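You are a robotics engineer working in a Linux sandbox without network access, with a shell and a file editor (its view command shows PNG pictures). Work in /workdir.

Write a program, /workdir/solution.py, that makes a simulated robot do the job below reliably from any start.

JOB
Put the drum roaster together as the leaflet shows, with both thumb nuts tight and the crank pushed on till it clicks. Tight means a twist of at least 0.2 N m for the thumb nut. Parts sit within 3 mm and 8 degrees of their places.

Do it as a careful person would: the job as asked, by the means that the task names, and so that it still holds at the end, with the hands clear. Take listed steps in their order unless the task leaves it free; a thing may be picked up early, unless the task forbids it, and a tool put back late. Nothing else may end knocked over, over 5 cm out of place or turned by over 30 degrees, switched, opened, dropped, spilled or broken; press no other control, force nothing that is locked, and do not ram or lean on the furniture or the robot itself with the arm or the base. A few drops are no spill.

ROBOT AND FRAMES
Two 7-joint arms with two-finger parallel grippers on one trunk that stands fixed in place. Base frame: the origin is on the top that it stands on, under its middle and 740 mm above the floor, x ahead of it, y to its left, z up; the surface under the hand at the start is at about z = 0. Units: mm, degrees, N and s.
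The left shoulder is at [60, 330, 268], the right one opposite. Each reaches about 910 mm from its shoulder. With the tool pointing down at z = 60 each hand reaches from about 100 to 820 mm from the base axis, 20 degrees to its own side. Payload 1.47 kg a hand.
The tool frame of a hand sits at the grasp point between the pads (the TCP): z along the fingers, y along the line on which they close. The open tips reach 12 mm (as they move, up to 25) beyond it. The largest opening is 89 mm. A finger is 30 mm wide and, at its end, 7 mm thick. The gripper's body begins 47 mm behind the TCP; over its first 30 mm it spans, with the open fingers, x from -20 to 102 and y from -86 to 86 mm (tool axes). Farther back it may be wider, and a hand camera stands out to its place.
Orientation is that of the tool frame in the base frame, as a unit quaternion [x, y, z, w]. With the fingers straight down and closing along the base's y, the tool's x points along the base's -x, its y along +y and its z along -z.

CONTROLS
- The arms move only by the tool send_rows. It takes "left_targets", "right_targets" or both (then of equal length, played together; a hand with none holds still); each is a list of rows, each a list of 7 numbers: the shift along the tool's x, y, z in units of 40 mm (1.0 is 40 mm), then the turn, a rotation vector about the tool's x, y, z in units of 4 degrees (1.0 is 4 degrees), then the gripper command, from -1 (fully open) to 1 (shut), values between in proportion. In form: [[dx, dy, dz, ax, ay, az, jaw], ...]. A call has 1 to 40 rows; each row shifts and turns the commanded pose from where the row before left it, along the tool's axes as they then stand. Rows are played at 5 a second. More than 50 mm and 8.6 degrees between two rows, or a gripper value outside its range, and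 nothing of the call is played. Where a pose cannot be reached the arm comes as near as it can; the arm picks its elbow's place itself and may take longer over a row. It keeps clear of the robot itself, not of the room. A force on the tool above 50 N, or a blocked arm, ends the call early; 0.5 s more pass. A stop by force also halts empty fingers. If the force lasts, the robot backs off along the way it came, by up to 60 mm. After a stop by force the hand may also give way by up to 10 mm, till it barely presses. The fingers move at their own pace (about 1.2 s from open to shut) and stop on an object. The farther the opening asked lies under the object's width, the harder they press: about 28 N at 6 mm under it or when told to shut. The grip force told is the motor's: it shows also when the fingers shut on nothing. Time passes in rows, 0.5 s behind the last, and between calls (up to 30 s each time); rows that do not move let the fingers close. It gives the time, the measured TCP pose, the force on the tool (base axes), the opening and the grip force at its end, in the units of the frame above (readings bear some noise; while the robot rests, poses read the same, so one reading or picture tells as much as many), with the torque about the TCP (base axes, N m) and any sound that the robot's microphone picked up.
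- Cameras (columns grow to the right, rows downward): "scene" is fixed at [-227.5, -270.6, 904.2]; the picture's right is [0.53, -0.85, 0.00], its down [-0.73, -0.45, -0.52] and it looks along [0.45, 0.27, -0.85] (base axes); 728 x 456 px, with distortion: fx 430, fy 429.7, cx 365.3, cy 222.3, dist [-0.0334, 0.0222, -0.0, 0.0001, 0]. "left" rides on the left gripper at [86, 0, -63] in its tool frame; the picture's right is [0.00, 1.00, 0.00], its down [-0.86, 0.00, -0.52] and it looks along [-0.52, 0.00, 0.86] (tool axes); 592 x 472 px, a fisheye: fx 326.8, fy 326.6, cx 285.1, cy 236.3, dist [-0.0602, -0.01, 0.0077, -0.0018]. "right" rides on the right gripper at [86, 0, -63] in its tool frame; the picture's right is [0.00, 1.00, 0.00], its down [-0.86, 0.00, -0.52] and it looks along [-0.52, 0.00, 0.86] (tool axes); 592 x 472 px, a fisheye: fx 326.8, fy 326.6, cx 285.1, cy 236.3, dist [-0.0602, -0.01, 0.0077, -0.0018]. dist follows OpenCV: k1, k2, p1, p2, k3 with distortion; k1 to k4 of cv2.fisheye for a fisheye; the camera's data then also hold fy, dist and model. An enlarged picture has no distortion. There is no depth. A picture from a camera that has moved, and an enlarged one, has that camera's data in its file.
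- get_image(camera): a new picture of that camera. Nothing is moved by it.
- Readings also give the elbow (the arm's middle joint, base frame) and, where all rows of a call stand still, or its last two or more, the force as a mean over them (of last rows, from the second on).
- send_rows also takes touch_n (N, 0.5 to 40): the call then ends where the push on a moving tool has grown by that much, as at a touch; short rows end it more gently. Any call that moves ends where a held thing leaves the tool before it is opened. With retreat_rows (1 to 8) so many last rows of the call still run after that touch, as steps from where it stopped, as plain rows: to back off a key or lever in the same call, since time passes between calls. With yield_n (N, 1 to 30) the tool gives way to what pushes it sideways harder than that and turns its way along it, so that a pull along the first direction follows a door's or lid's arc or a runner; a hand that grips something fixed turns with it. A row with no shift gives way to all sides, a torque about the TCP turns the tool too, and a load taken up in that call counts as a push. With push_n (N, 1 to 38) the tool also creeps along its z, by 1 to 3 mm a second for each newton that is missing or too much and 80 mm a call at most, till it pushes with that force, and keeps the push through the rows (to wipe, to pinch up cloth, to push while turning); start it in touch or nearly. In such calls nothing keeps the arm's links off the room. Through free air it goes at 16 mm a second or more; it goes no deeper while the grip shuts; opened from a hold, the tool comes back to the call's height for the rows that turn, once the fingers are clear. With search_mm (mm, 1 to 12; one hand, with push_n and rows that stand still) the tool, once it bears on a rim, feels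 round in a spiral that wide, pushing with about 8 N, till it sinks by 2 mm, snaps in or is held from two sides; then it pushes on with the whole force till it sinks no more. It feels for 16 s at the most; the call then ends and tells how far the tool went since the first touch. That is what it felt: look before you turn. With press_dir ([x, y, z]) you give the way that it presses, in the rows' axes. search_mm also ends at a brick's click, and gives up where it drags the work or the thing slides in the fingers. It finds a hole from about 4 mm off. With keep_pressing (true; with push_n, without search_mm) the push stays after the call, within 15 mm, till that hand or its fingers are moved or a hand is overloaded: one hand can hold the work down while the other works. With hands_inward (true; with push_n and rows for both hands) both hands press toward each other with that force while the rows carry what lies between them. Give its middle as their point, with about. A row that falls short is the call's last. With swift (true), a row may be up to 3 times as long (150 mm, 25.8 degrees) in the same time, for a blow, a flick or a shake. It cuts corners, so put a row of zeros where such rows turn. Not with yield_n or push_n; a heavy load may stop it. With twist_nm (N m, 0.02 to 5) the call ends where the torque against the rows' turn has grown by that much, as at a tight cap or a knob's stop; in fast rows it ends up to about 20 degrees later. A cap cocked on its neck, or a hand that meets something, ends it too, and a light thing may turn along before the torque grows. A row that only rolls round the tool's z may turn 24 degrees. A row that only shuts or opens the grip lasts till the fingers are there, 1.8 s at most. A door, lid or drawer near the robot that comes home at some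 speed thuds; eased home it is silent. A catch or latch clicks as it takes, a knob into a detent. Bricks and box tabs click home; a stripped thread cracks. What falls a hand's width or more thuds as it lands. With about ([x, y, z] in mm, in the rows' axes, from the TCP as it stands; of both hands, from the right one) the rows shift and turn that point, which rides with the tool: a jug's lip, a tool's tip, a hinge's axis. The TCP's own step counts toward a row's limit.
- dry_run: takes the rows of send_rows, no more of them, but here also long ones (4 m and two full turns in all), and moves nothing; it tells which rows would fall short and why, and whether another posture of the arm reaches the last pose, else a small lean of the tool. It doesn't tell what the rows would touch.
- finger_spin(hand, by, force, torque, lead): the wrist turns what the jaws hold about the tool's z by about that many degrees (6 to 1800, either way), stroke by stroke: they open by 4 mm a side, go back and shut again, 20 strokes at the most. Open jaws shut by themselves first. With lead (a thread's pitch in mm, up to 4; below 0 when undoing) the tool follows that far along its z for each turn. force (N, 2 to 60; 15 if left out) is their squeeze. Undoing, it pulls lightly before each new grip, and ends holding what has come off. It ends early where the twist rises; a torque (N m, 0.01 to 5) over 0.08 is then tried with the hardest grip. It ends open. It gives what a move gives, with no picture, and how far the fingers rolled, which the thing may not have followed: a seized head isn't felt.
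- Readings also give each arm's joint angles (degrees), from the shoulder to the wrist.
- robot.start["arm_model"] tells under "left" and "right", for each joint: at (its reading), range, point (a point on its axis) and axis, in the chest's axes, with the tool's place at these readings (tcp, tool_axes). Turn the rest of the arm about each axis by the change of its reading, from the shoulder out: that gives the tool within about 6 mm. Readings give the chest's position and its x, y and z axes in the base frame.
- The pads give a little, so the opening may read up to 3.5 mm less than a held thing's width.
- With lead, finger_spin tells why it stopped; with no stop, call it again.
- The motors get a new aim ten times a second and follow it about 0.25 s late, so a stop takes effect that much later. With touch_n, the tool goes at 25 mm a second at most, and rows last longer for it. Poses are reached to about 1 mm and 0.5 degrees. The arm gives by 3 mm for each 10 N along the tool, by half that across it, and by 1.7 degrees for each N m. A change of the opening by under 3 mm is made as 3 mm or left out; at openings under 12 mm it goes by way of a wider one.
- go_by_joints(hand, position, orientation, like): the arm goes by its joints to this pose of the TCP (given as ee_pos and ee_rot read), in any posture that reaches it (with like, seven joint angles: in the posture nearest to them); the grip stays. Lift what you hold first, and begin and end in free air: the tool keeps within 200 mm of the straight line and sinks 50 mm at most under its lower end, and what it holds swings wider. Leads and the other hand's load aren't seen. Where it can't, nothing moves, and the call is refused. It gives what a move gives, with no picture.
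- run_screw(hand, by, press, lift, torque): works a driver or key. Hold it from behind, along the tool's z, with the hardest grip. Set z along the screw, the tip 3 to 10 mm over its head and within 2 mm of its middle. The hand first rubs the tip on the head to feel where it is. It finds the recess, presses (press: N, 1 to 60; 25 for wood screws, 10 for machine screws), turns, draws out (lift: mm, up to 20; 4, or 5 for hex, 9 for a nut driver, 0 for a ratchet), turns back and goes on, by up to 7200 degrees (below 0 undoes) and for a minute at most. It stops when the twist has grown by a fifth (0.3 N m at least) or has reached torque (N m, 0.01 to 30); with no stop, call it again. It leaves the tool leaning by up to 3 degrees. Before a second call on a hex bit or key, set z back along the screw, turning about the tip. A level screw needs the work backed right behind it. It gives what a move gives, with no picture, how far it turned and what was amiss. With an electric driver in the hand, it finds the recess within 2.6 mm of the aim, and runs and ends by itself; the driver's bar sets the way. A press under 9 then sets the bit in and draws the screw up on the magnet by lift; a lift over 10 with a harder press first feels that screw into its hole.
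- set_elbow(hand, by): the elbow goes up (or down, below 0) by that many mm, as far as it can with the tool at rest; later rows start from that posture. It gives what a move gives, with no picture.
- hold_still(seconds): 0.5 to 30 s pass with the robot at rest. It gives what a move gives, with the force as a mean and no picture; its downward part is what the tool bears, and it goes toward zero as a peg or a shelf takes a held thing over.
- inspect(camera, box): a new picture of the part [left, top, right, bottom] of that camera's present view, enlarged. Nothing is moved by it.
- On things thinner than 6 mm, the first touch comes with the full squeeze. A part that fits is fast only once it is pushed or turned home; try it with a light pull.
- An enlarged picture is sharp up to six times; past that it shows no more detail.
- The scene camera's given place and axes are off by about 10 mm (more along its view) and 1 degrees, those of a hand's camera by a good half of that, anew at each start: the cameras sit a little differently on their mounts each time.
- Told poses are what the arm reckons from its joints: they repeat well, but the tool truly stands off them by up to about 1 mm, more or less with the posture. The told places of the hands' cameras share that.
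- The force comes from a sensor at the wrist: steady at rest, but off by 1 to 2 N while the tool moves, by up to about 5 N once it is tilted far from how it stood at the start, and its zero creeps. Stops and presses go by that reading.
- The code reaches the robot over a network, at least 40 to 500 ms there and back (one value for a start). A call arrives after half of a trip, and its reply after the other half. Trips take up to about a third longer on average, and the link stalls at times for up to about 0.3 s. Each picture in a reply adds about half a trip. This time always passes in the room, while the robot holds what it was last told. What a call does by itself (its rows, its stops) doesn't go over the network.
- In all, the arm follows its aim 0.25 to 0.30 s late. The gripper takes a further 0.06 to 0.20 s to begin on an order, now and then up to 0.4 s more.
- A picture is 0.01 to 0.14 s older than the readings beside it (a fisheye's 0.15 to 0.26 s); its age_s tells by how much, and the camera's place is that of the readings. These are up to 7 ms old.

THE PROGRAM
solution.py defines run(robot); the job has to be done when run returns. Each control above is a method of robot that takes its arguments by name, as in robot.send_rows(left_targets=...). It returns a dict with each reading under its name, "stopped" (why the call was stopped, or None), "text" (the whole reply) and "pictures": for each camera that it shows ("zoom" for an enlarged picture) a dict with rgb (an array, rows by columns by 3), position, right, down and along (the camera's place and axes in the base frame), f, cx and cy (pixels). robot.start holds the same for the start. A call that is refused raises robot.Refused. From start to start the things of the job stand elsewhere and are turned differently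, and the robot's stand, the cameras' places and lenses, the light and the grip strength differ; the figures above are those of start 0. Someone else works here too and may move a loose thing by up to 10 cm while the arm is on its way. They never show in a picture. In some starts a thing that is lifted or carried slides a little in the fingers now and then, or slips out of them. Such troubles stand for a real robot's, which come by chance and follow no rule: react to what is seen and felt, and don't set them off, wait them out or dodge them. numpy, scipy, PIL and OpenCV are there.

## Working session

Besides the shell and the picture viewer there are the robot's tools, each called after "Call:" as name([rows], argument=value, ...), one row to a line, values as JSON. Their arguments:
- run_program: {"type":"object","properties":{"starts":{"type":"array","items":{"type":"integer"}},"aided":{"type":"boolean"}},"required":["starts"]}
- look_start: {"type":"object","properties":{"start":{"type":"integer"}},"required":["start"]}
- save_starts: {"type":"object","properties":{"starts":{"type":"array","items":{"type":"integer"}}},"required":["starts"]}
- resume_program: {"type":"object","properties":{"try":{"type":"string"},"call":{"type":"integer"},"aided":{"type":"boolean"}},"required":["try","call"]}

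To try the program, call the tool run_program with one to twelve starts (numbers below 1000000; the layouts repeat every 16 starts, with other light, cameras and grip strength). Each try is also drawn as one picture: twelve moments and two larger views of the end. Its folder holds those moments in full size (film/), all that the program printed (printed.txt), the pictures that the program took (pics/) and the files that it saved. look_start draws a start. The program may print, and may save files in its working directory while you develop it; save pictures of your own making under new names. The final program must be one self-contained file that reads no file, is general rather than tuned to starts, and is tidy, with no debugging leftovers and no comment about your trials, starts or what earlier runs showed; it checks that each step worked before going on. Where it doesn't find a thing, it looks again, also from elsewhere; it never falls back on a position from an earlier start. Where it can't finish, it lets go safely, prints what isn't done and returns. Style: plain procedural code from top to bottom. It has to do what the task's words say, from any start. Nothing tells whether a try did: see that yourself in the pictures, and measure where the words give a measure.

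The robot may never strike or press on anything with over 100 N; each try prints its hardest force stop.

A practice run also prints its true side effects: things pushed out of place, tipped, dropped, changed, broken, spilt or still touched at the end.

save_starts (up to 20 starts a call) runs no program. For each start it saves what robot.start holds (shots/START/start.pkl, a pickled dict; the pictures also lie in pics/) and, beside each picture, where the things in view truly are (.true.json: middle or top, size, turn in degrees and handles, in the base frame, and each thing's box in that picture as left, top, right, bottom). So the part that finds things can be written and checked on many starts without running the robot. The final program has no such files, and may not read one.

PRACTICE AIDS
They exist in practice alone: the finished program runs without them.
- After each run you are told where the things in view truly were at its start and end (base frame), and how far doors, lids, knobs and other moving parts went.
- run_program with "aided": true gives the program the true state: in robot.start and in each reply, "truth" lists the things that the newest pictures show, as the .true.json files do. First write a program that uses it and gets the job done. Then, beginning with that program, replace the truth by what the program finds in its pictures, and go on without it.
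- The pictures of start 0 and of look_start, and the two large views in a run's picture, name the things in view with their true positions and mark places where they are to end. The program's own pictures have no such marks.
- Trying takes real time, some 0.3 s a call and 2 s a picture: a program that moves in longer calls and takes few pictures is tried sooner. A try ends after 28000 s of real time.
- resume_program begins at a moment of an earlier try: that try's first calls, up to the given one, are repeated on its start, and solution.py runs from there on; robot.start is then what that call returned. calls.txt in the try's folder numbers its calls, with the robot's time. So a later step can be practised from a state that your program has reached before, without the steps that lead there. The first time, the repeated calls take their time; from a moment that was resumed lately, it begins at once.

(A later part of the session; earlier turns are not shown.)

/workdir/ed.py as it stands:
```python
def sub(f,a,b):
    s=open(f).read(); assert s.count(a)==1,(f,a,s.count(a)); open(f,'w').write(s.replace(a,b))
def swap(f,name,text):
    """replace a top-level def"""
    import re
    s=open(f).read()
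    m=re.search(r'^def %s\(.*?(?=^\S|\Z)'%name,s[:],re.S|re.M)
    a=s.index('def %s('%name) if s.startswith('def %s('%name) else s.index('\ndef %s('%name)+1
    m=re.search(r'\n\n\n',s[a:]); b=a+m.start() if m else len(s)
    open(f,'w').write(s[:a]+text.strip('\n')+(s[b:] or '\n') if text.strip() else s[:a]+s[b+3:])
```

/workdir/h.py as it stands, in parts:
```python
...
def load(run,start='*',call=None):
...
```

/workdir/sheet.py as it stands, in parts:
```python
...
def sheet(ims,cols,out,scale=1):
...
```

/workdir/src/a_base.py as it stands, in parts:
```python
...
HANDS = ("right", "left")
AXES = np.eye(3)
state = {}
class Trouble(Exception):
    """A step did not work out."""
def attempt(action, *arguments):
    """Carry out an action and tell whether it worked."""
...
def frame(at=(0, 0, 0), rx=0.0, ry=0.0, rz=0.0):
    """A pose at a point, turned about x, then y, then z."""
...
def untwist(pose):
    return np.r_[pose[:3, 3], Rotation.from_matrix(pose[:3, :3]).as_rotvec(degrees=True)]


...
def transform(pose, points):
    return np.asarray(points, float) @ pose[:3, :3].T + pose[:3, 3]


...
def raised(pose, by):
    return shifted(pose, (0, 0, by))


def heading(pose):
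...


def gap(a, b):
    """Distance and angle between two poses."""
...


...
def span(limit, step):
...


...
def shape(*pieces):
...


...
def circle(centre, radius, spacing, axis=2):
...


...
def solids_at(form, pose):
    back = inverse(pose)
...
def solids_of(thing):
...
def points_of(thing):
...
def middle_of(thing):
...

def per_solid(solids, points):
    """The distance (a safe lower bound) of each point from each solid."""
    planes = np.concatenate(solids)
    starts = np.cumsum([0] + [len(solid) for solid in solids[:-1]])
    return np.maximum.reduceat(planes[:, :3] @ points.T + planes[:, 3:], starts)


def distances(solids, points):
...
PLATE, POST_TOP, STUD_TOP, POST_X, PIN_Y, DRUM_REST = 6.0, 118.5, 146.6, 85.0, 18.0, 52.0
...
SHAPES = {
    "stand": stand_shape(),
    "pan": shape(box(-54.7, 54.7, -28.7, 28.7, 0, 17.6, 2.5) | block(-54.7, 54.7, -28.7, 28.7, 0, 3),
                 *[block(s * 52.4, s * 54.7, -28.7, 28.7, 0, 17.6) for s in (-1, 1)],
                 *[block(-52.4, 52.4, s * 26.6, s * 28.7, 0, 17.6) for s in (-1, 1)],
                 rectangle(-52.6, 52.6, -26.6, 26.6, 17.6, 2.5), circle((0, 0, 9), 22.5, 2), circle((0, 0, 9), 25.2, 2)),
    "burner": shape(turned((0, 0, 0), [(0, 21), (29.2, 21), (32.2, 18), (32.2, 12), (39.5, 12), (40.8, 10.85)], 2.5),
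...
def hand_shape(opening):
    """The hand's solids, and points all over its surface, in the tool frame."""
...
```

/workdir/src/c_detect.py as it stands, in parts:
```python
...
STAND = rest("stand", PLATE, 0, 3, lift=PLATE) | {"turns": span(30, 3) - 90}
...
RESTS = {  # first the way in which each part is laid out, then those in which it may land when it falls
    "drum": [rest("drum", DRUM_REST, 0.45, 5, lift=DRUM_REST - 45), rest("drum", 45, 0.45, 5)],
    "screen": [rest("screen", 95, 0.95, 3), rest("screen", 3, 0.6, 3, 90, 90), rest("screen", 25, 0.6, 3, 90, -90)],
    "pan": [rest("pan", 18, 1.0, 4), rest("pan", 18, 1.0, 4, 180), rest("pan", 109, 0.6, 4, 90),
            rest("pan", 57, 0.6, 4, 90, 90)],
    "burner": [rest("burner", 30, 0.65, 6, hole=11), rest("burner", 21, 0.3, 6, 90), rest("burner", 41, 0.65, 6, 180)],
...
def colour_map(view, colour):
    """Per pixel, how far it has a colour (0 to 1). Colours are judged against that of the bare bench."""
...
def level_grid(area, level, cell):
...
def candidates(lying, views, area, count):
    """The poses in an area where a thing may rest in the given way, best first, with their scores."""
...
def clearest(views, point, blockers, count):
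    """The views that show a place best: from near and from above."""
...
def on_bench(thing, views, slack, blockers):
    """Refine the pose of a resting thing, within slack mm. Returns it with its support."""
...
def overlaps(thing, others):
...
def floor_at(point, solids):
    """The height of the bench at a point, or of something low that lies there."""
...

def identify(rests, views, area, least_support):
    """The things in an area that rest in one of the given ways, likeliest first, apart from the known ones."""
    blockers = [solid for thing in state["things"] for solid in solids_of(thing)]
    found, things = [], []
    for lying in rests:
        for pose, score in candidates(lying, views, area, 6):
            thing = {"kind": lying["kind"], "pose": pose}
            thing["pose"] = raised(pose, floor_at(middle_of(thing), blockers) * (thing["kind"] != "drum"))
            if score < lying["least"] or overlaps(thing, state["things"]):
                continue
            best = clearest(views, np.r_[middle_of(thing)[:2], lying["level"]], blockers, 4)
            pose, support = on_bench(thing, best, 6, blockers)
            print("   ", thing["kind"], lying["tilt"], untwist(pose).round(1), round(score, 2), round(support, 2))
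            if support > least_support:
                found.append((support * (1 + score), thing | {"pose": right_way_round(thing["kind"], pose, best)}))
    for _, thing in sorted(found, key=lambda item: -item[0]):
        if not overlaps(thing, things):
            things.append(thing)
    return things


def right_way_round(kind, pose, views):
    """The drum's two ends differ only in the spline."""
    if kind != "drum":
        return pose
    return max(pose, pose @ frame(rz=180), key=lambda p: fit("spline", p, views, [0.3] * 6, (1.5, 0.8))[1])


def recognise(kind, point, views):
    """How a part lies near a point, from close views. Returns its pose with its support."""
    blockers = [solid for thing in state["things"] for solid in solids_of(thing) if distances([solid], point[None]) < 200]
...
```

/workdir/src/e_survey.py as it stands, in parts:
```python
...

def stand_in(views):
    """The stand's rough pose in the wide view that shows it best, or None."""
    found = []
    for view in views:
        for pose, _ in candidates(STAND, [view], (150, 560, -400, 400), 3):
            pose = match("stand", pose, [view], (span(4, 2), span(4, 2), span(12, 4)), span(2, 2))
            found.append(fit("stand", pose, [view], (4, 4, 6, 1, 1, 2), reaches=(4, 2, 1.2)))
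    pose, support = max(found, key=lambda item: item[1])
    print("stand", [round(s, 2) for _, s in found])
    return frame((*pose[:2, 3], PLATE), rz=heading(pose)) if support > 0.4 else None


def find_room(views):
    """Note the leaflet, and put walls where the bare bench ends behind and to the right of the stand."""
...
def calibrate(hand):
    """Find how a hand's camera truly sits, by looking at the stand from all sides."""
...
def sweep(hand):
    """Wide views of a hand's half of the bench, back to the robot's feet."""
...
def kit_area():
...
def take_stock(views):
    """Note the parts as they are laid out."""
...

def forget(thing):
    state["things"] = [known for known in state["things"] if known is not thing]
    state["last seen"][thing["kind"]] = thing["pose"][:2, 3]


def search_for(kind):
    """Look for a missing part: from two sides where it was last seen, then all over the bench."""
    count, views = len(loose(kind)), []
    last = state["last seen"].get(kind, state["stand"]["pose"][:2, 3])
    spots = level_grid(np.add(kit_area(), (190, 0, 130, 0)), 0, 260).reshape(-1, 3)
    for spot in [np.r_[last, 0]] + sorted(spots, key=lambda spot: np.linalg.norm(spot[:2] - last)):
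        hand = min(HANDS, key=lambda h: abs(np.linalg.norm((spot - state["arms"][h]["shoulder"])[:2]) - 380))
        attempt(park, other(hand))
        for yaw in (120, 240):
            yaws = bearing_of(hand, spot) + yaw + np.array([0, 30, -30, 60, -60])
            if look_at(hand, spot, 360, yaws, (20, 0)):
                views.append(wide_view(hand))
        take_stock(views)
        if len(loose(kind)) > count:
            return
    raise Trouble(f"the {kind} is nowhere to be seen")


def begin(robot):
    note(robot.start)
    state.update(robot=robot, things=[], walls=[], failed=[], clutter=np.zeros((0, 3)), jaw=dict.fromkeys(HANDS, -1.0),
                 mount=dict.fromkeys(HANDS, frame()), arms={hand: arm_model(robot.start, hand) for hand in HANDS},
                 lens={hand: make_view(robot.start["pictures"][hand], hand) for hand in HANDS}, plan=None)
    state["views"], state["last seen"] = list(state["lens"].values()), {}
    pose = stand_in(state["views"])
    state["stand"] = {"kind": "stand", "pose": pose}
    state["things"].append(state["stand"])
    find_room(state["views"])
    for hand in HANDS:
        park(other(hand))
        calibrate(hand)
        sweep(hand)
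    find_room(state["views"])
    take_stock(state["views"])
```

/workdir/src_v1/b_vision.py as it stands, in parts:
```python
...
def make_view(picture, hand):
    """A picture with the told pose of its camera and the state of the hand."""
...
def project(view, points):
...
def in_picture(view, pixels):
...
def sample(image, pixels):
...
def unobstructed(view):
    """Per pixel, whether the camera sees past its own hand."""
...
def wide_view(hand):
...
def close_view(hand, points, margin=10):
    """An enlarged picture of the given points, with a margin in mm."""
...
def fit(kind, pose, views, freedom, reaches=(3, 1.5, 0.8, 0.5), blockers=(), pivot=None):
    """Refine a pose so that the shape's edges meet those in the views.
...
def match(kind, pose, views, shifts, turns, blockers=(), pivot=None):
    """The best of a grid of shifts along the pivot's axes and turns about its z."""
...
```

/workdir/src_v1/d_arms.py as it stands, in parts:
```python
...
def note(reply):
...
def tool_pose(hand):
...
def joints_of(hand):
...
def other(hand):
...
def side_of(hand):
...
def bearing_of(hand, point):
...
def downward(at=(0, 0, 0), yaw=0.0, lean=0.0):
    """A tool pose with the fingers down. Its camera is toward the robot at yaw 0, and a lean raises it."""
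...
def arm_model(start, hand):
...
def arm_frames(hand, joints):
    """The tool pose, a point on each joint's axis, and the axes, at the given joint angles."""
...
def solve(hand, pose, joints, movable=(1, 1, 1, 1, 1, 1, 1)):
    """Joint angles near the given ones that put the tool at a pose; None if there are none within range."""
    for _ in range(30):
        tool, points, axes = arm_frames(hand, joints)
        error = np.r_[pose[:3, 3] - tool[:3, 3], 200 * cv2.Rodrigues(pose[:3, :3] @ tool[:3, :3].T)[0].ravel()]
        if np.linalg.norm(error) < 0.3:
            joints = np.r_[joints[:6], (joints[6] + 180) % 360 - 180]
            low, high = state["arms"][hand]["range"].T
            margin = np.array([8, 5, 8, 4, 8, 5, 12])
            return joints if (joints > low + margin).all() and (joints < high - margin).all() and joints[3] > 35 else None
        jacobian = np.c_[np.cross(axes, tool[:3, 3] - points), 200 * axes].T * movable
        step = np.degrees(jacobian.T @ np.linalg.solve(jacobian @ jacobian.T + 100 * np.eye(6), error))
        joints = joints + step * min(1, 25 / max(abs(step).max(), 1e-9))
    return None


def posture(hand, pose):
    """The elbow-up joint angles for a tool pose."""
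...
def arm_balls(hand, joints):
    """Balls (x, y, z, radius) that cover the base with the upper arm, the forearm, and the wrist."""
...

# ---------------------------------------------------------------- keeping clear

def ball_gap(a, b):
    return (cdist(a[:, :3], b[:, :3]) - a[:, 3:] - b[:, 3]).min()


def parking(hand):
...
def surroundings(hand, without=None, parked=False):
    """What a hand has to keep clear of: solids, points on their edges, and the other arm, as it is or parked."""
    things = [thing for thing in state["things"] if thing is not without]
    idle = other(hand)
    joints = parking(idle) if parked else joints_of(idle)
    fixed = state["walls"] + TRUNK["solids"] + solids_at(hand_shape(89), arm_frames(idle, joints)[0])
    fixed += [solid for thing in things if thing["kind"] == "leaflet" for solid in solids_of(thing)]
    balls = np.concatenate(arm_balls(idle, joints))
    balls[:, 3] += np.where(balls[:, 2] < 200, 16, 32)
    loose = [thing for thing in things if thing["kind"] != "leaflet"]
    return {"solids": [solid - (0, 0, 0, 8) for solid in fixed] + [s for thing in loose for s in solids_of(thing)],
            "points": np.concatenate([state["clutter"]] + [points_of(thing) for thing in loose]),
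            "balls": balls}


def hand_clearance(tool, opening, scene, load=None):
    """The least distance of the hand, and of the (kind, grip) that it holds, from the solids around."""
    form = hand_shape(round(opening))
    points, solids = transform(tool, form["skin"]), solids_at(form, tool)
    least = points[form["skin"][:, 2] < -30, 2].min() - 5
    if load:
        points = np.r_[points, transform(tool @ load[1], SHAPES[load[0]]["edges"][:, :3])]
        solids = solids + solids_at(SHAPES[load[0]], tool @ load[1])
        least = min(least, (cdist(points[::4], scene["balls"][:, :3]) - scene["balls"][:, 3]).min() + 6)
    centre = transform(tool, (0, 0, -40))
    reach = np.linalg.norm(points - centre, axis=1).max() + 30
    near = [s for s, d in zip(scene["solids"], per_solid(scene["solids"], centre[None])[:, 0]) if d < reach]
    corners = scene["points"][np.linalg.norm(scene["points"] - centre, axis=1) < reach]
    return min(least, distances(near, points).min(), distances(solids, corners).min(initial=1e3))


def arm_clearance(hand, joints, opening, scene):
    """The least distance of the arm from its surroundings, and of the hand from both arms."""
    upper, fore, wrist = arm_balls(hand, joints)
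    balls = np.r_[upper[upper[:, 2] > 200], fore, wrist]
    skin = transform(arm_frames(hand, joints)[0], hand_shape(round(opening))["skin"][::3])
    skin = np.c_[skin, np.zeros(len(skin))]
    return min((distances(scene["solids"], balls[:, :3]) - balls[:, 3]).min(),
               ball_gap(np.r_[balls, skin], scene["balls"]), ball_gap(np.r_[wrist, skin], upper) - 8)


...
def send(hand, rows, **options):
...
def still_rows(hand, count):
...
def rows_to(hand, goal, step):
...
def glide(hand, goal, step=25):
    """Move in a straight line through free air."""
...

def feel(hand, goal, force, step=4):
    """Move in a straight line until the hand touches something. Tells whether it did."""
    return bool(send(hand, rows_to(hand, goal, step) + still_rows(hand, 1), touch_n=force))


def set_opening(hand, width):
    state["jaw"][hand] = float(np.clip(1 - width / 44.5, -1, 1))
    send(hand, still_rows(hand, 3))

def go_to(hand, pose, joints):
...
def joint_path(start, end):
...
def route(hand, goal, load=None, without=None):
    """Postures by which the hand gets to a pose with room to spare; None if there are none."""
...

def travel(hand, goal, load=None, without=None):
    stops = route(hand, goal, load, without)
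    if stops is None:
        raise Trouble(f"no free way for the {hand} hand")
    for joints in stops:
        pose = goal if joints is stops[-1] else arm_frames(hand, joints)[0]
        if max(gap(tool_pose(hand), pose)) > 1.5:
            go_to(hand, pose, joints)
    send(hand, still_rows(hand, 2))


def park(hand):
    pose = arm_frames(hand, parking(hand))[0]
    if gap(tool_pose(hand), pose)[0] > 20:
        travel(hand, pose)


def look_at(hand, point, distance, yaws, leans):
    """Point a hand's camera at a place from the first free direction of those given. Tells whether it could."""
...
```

```bash
cd /workdir && python - <<'E'
from ed import *
sub('src/a_base.py','circle((0, 0, 9), 22.5, 2), circle((0, 0, 9), 25.2, 2)','circle((0, 0, 9), 22.9, 2), circle((0, 0, 9), 25.5, 2)')

# ---- detect
swap('src/c_detect.py','identify','''
def identify(rests, views, area, least_support):
    """The things in an area that rest in one of the given ways, likeliest first, apart from the known ones."""
    blockers = [solid for thing in state["things"] for solid in solids_of(thing)]
    found, things = [], []
    for lying in rests:
        for pose, score in candidates(lying, views, area, 6):
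            thing = {"kind": lying["kind"], "pose": pose}
            thing["pose"] = raised(pose, floor_at(middle_of(thing), blockers) * (thing["kind"] != "drum"))
            if score < lying["least"] or overlaps(thing, state["things"]):
                continue
            best = clearest(views, np.r_[middle_of(thing)[:2], lying["level"]], blockers, 4)
            pose, support = on_bench(thing, best, 6, blockers)
            print("   ", thing["kind"], lying["tilt"], untwist(pose).round(1), round(score, 2), round(support, 2))
            if support > least_support:
                found.append((support * (1 + score), thing | {"pose": right_way_round(thing["kind"], pose, best)}))
    for _, thing in sorted(found, key=lambda item: -item[0]):
        if not overlaps(thing, things) and all(np.linalg.norm(middle_of(thing) - middle_of(o)) > 20 for o in things):
            things.append(thing)
    return things
''')
swap('src/c_detect.py','right_way_round','''
def right_way_round(kind, pose, views):
    """The drum's ends differ only in the spline. A fallen screen's ends look alike, so it is taken to have just tipped."""
    if kind == "drum":
        return max(pose, pose @ frame(rz=180), key=lambda p: fit("spline", p, views, [0.3] * 6, (1.5, 0.8))[1])
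    if kind == "screen" and abs(pose[2, 2]) < 0.7:
        return min(pose, pose @ frame((0, 0, 94.7), ry=180), key=lambda p: gap(p, state["last seen"]["pose"])[1])
    return pose
''')

# ---- arms
sub('src/d_arms.py','''            margin = np.array([8, 5, 8, 4, 8, 5, 12])
            return joints if (joints > low + margin).all() and (joints < high - margin).all() and joints[3] > 35 else None
''','''            margin, bent = np.array([8, 5, 8, 4, 8, 5, 12]), joints[3] > 35 and joints[5] > 15
            return joints if bent and (joints > low + margin).all() and (joints < high - margin).all() else None
''')
swap('src/d_arms.py','parking','''
def clutter_gaps(points):
    """The distances of points from where unknown things may be."""
    return map_coordinates(state["clutter"], (points - (ROOM[0], ROOM[2], 0)).T / 10, float, 1, "nearest") - 8


def parking(hand):
    """The posture in which an arm waits: as far to its own side as the walls leave room."""
    for bearing in side_of(hand) * np.array([45, 30, 15, 0, -15]):
        pose = frame(state["arms"][hand]["shoulder"], rz=bearing) @ downward((400, 0, 310), 180)
        joints = posture(hand, pose)
        balls = np.concatenate(arm_balls(hand, joints)[1:])
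        if (distances(state["walls"], balls[:, :3]) - balls[:, 3]).min() > 90:
            break
    return joints
''')
sub('src/d_arms.py','''# ---------------------------------------------------------------- keeping clear

''','''# ---------------------------------------------------------------- keeping clear

ROOM = (-100, 900, -1000, 1000)


''')
sub('src/d_arms.py','''np.concatenate([state["clutter"]] + [points_of(thing) for thing in loose])''','''np.concatenate([np.zeros((0, 3))] + [points_of(thing) for thing in loose])''')
swap('src/d_arms.py','hand_clearance','''
def hand_clearance(tool, opening, scene, load=None):
    """The least distance of the hand, and of the (kind, grip) that it holds, from what is around."""
    form = hand_shape(round(opening))
    points, solids = transform(tool, form["skin"]), solids_at(form, tool)
    least = points[form["skin"][:, 2] < -30, 2].min() if points[:, 2].min() > 0.5 else -1
    if load:
        carried = transform(tool @ load[1], SHAPES[load[0]]["edges"][:, :3])
        points, solids = np.r_[points, carried], solids + solids_at(SHAPES[load[0]], tool @ load[1])
        least = min(least, carried[:, 2].min(), (cdist(points[::4], scene["balls"][:, :3]) - scene["balls"][:, 3]).min() + 6)
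    centre = transform(tool, (0, 0, -40))
    reach = np.linalg.norm(points - centre, axis=1).max() + 30
    near = [s for s, d in zip(scene["solids"], per_solid(scene["solids"], centre[None])[:, 0]) if d < reach]
    corners = scene["points"][np.linalg.norm(scene["points"] - centre, axis=1) < reach]
    return min(least, distances(near, points).min(), distances(solids, corners).min(initial=1e3), clutter_gaps(points).min())
''')
sub('src/d_arms.py','''    return min((distances(scene["solids"], balls[:, :3]) - balls[:, 3]).min(),
''','''    return min((np.minimum(distances(scene["solids"], balls[:, :3]), clutter_gaps(balls[:, :3])) - balls[:, 3]).min(),
''')
swap('src/d_arms.py','feel','''
def feel(hand, goal, force, step=4):
    """Move in a straight line until the hand touches something. Tells whether it did."""
    stopped = send(hand, rows_to(hand, goal, step) + still_rows(hand, 1), touch_n=force)
    if stopped and "left the tool" in stopped:
        raise Trouble(f"a part has slipped out of the {hand} hand")
    return bool(stopped)
''')
swap('src/d_arms.py','travel','''
def travel(hand, goal, load=None, without=None):
    """Go to a pose by the joints, or else in straight steps along the same way."""
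    stops = route(hand, goal, load, without)
    if stops is None:
        raise Trouble(f"no free way for the {hand} hand")
    for joints in stops:
        pose = goal if joints is stops[-1] else arm_frames(hand, joints)[0]
        try:
            if max(gap(tool_pose(hand), pose)) > 1.5:
                go_to(hand, pose, joints)
        except state["robot"].Refused:
            for step in [arm_frames(hand, q)[0] for q in joint_path(joints_of(hand), joints)[3:-1:3]] + [pose]:
                glide(hand, step)
    send(hand, still_rows(hand, 2))
''')

# ---- survey
f='src/e_survey.py'
swap(f,'stand_in','''
def find_stand():
    """The stand's rough pose, from the first pictures or else from new ones."""
    for hand in (None, *HANDS):
        if hand and look_at(hand, (340, side_of(hand) * 80, 0), 450, (180, 120, 240), (15, 0)):
            state["views"].append(wide_view(hand))
        found = []
        for view in state["views"]:
            for pose, _ in candidates(STAND, [view], (150, 560, -400, 400), 3):
                pose = match("stand", pose, [view], (span(4, 2), span(4, 2), span(12, 4)), span(2, 2))
                found.append(fit("stand", pose, [view], (4, 4, 6, 1, 1, 2), reaches=(4, 2, 1.2)))
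        pose, support = max(found, key=lambda item: item[1])
        print("stand", [round(s, 2) for _, s in found])
        if support > 0.4:
            return frame((*pose[:2, 3], PLATE), rz=heading(pose))
    raise Trouble("the stand is nowhere to be seen")
''')
swap(f,'forget','''
def forget(thing):
    state["things"] = [known for known in state["things"] if known is not thing]
    state["last seen"] = thing


def map_clutter(views):
    """Narrow down where unknown things may be: a place is free as far down as bare bench was seen through it."""
    grid, heights = level_grid(ROOM, 0, 10), state["heights"]
    for view in views:
        bare = colour_map(view, "bare") * unobstructed(view)
        for level in range(0, heights.max(), 10):
            pixels = project(view, grid + (0, 0, level + 10))
            free = in_picture(view, pixels) & (sample(bare, pixels) > 0.7)
            heights[free] = np.minimum(heights[free], level)
    shoulders = [state["arms"][hand]["shoulder"][:2] for hand in HANDS]
    known = np.uint8((grid[..., 0] < 40) | (np.linalg.norm(grid[..., None, :2] - shoulders, axis=3).min(2) < 125))
    for points in filter(len, map(points_of, state["things"])):
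        cv2.fillConvexPoly(known, cv2.convexHull(np.int32((points[:, 1::-1] - (ROOM[2], ROOM[0])) / 10 + 0.5)), 1)
    heights[distance_transform_edt(1 - known) < 3.2] = 0
    state["clutter"] = np.uint8(10 * distance_transform_edt(np.arange(0, 450, 10) >= heights[..., None]).clip(0, 25))


def views_of(point, distance, points=None):
    """Pictures of a place from two sides: wide ones, or enlarged ones of the given points."""
    views = []
    for hand in sorted(HANDS, key=lambda h: abs(np.linalg.norm((point - state["arms"][h]["shoulder"])[:2]) - 380)):
        if len(views) < 2 and attempt(park, other(hand)):
            set_opening(hand, 89)
            for yaw in (120, 240):
                yaws = bearing_of(hand, point) + yaw + np.array([0, 30, -30, 55, -55])
                if any(look_at(hand, point, distance + more, yaws, (20, 0, 35)) for more in (0, 90)):
                    views.append(wide_view(hand) if points is None else close_view(hand, points, 20))
    return views


def examine(kind, point):
    """Look closely whether a part lies at a point, and note how. Tells whether it does."""
    size = np.ptp(SHAPES[kind]["edges"][:, :3], axis=0).max() / 2
    views = views_of(point, 240, point + size * np.r_[AXES, -AXES])
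    pose, support = recognise(kind, point, views)
    print("examine", kind, point, untwist(pose), upward({"pose": pose}), round(support, 2))
    if support > 0.42:
        state["things"].append({"kind": kind, "pose": pose})
    return support > 0.42
''')
swap(f,'search_for','''
def search_for(kind):
    """Look for a missing part: first where it was last seen, then all over the bench."""
    last, examined = middle_of(state["last seen"]) * (1, 1, 0), []
    spots = level_grid(np.add(kit_area(), (190, 0, 130, 0)), 0, 260).reshape(-1, 3)
    for spot in [last] + sorted(spots, key=lambda spot: np.linalg.norm(spot - last)):
        views = views_of(spot, 360)
        area = np.repeat(spot[:2].round(), 2) + (-250, 250, -250, 250)
        map_clutter(views)
        for point in map(middle_of, identify(RESTS[kind], views, area, 0.22)[:3]):
            if all(np.linalg.norm(point - before) > 20 for before in examined):
                examined.append(point)
                if examine(kind, point):
                    map_clutter([])
                    return
    raise Trouble(f"the {kind} is nowhere to be seen")
''')
swap(f,'begin','''
def begin(robot):
    note(robot.start)
    state.update(robot=robot, things=[], walls=[], tried=[], plan=None, jaw=dict.fromkeys(HANDS, -1.0),
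                 clutter=np.full((1, 1, 1), 250), heights=np.full(level_grid(ROOM, 0, 10).shape[:2], 270),
                 mount=dict.fromkeys(HANDS, frame()), arms={hand: arm_model(robot.start, hand) for hand in HANDS},
                 lens={hand: make_view(robot.start["pictures"][hand], hand) for hand in HANDS})
    state["views"] = list(state["lens"].values())
    state["stand"] = state["last seen"] = {"kind": "stand", "pose": find_stand()}
    state["things"].append(state["stand"])
    find_room(state["views"])
    for hand in HANDS:
        park(other(hand))
        calibrate(hand)
        sweep(hand)
    find_room(state["views"])
    take_stock(state["views"])
    map_clutter(state["views"])
''')
sub('src/a_base.py','''def per_solid(''','''def upward(thing):
    """The axis of a thing that points up."""
    up = thing["pose"][2, :3]
    return np.where(np.arange(3) == abs(up).argmax(), np.sign(up), 0)


def per_solid(''')
E
cat > /tmp/a.py <<'E'
exec(open('h.py').read())
_p=print
def print(*a): pass
ims=[]
for run,s in eval(sys.argv[1]):
    d=pickle.load(open(f'runs/{run:03d}_start{s}/pics.pkl','rb')); c=min(d['snaps']); del d
    load(run,s,c)
    old=[t for t in state['things'] if t['kind'] not in ('stand','leaflet')]
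    state['things']=[t for t in state['things'] if t['kind'] in ('stand','leaflet')]
    t0=time.time(); take_stock(state['views']); t1=time.time()
    new=state['things'][2:]
    _p(run,s,len(old),len(new),[round(min(np.linalg.norm(middle_of(t)-middle_of(o)) for t in new if t['kind']==o['kind']),1) for o in old])
    state['heights']=np.full(level_grid(ROOM,0,10).shape[:2],270); map_clutter(state['views']); _p(t1-t0,time.time()-t1)
    im=cv2.applyColorMap(np.uint8(np.sqrt(state['heights']/270)*255),cv2.COLORMAP_JET)[...,::-1]; im=cv2.resize(im,None,fx=3,fy=3,interpolation=0)
    for t in state['things']:
        for p in points_of(t): im[int((p[0]+105)*.3),int((p[1]+1005)*.3)]=255
    ims.append(np.ascontiguousarray(im[::-1,::-1]))
sheet(ims,2,'v/a.png',1)
E
ls -d runs/01[4-9]_start*/ | tr '\n' ' '
```

```text
runs/014_start16/ runs/014_start21/ runs/014_start25/ runs/014_start28/ runs/015_start16/ runs/016_start16/ runs/017_start16/ runs/018_start13/ runs/018_start15/ runs/018_start17/ runs/018_start2/ runs/018_start20/ runs/018_start23/ runs/018_start3/ runs/018_start5/ runs/018_start6/ runs/018_start9/ runs/019_start20/ 
```

```bash
cd /workdir && python /tmp/a.py "[(14,16),(18,17),(18,20),(18,23),(18,13),(14,28)]"
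```

```text
14 16 11 11 [np.float64(0.0), np.float64(0.0), np.float64(0.0), np.float64(0.2), np.float64(0.0), np.float64(0.6), np.float64(0.0), np.float64(0.0), np.float64(0.0), np.float64(0.0), np.float64(0.0)]
23.534101963043213 1.130279541015625Traceback (most recent call last):
  File "/tmp/a.py", line 6, in <module>
    d=pickle.load(open(f'runs/{run:03d}_start{s}/pics.pkl','rb')); c=min(d['snaps']); del d
                  ~~~~^^^^^^^^^^^^^^^^^^^^^^^^^^^^^^^^^^^^^^^^^^
FileNotFoundError: [Errno 2] No such file or directory: 'runs/018_start17/pics.pkl'
```

View /workdir/v/a.png

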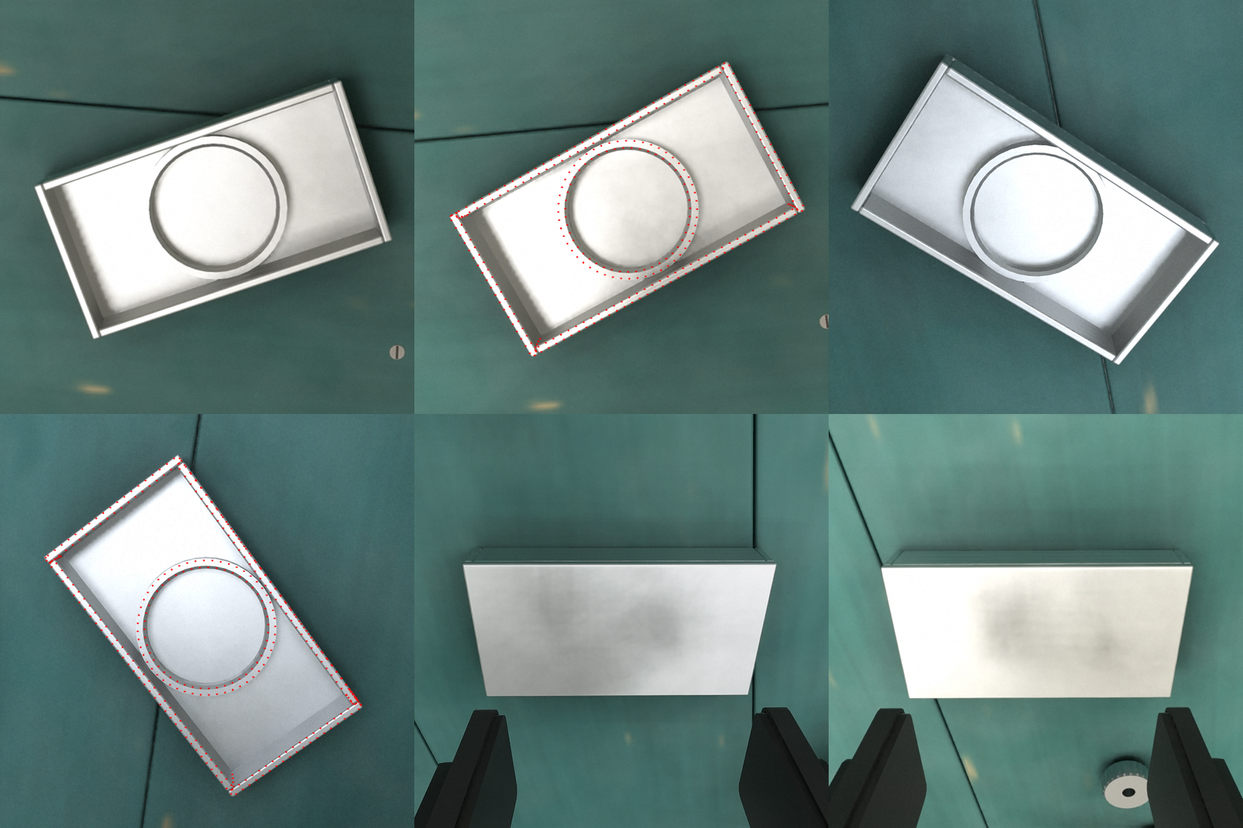

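```bash
cd /workdir && ls runs/0{1[4-9],2*}_start*/pics.pkl | tr '\n' ' '; sed -i 's/\[round(min(np.linalg.norm(middle_of(t)-middle_of(o))/[round(min(float(np.linalg.norm(middle_of(t)-middle_of(o)))/' /tmp/a.py; python /tmp/a.py "[(14,16),(14,21),(14,25),(14,28),(18,6),(19,20)]"
```

```text
runs/014_start16/pics.pkl runs/014_start21/pics.pkl runs/014_start25/pics.pkl runs/014_start28/pics.pkl runs/018_start20/pics.pkl runs/018_start6/pics.pkl runs/019_start20/pics.pkl runs/020_start2/pics.pkl runs/020_start20/pics.pkl runs/020_start3/pics.pkl runs/020_start5/pics.pkl runs/020_start9/pics.pkl runs/021_start3/pics.pkl 14 16 11 11 [0.0, 0.0, 0.0, 0.2, 0.0, 0.6, 0.0, 0.0, 0.0, 0.0, 0.0]
22.76231861114502 1.1563477516174316
14 21 11 11 [0.0, 0.0, 0.0, 0.4, 0.0, 0.8, 0.0, 0.1, 0.0, 0.0, 0.0]
23.00254464149475 1.252058744430542
14 25 11 11 [0.0, 0.0, 0.0, 1.7, 0.0, 0.8, 0.0, 0.1, 0.0, 0.0, 0.0]
23.756410598754883 1.1146109104156494
14 28 11 11 [0.0, 0.0, 0.0, 0.2, 0.0, 0.7, 0.1, 0.1, 0.0, 0.0, 0.0]
24.354512214660645 1.1183273792266846
18 6 11 11 [0.0, 0.0, 0.0, 0.3, 0.0, 0.4, 0.1, 0.3, 0.0, 0.0, 0.0]
24.07177710533142 1.1460278034210205
19 20 11 11 [0.0, 0.0, 0.0, 1.7, 0.0, 0.6, 0.0, 0.1, 0.0, 0.0, 0.0]
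23.155999183654785 1.0353612899780273
```

View /workdir/v/a.png

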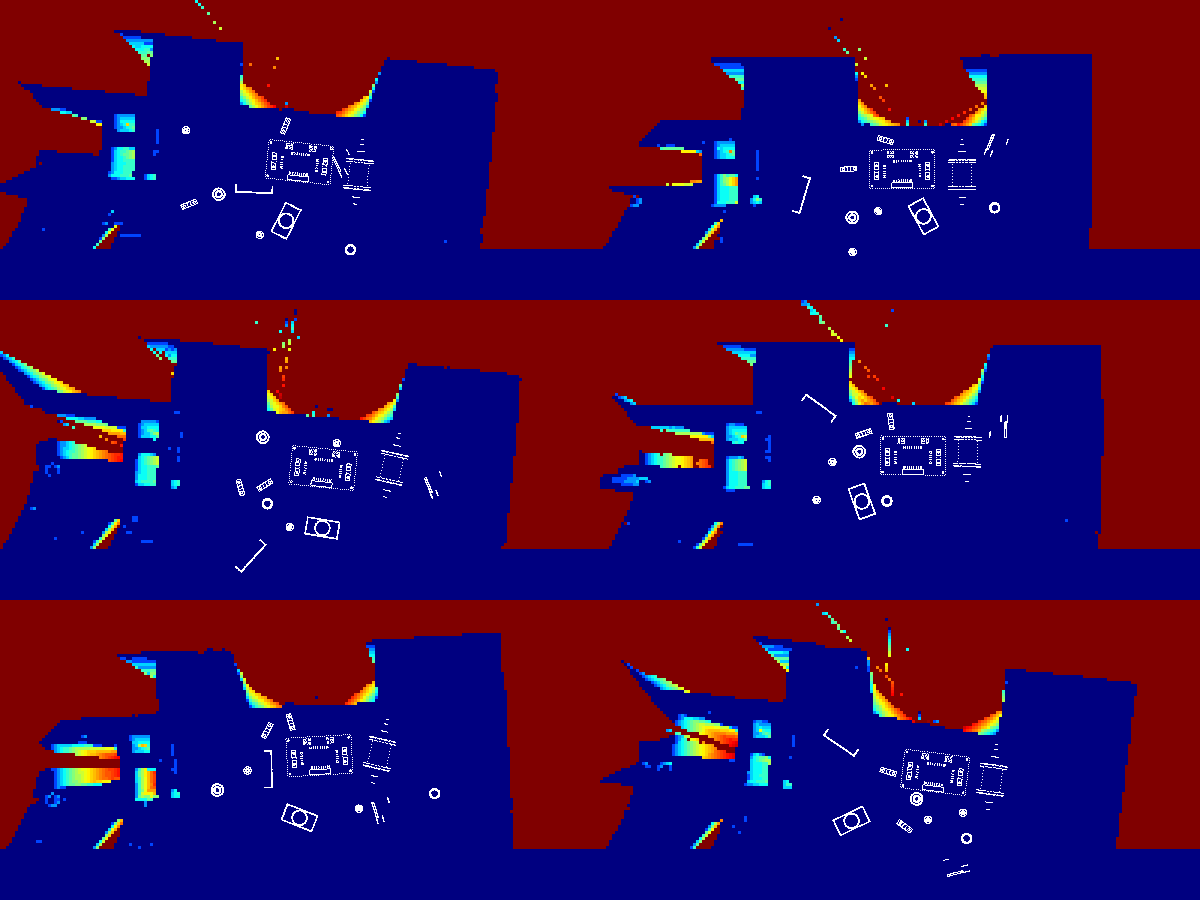

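```bash
cd /workdir && python - <<'E'
from ed import *
sub('src/e_survey.py','''    shoulders = [state["arms"][hand]["shoulder"][:2] for hand in HANDS]
    known = np.uint8((grid[..., 0] < 40) | (np.linalg.norm(grid[..., None, :2] - shoulders, axis=3).min(2) < 125))
    for points in filter(len, map(points_of, state["things"])):
        cv2.fillConvexPoly(known, cv2.convexHull(np.int32((points[:, 1::-1] - (ROOM[2], ROOM[0])) / 10 + 0.5)), 1)
    heights[distance_transform_edt(1 - known) < 3.2] = 0
''','''    shoulders = [state["arms"][hand]["shoulder"][:2] for hand in HANDS]
    heights[(grid[..., 0] < 70) | (np.linalg.norm(grid[..., None, :2] - shoulders, axis=3).min(2) < 150)] = 0
    for thing in state["things"]:
        away = distances(solids_of(thing), grid.reshape(-1, 3) + (0, 0, thing["pose"][2, 3]))
        heights[away.reshape(heights.shape) < 30] = 0
''')
E
cat > src/f_handling.py <<'E'
# ---------------------------------------------------------------- choosing grasps
# A hold is a spot between the fingertips in the part's frame, the hand's yaws there and the part's width.
# A grasp is the tool's pose in the part's frame, that width, and the part's axis that is to point up afterwards.

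ALL_ROUND = np.arange(0, 360, 20)
SYMMETRY = {"pan": (0, 180), "cap": (0, 180), "burner": ALL_ROUND, "ring": ALL_ROUND, "nut": ALL_ROUND}
FITTING_HOLDS = {
    "pan": [((0, 0, 4.5), (90,), 50)],
    "burner": [((0, 0, 12), (90,), 42)],
    "ring": [((0, 0, 3.5), (90,), 34.8)],
    "screen": [((0, 11.7, 70), (0, 180), 2.6)],
    "drum": [((69, 0, -5.5), (180,), 22), ((-69, 0, -5.5), (0,), 22)],
    "cap": [((0, 0, 2.5), (180,), 54)],
    "nut": [((0, 0, 3.5), (90,), 25)],
    "crank": [((23.5, 0, -8.5), (0, 180), 22)],
}
E
grep -n '"pan": \[((0, 0, 4' -r src_v1 solution.py runs/014_start16/*.py 2>/dev/null | head; grep -n "pan" runs/014_start16/log.txt | grep -v '  \. ' | head -20
```

```text
src_v1/f_handling.py:7:    "pan": [((0, 0, 4.5), (90,), 50)],
solution.py:1068:    "pan": [((0, 0, 4.5), (90,), 50)],
runs/014_start16/solution.py:1059:    "pan": [((0, 0, 4.5), (90,), 50)],
57:[64 68]     pan [159.2  41.3  -0.1  -0.   -0.  153.2] 1.63 0.43
66:[64 68] pan right 50 7 False
74:[72 109]   sight pan [ 0.11 -0.92  0.09  0.16 -0.03  0.07] 0.58
76:[74 111]   sight pan [-0.17  0.11  0.01  0.2   0.04 -0.01] 0.63
81:[79 119]   grip pan [ 0.48  0.17  0.36  0.2  -0.09  0.21] 0.59 [ 0.5  0.2  0.4  0.2 -0.1  0.2] 0.59
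85:[83 125]   grip pan [ 0.31 -0.11 -0.24 -0.14 -0.06 -0.03] 0.54 [ 0.3 -0.1 -0.3 -0.1 -0.1 -0. ] 0.54
88:[85 128]   grip pan [ 0.06 -0.36 -0.13 -0.06  0.09  0.14] 0.62 [ 0.1 -0.4 -0.1 -0.1  0.1  0.1] 0.62
94:[89 134]   grip pan [ 0.18  0.49 -0.17  0.11 -0.06  0.56] 0.6 [ 0.2  0.5 -0.2  0.1 -0.1  0.6] 0.6
96:[90 134] TRUTH chaff pan [350.0, -2.0, 15.0] -96.0 0
99:[92 139]   inspect pan [-0.96  0.53 -0.17  0.22 -0.02  0.03] 0.64
```

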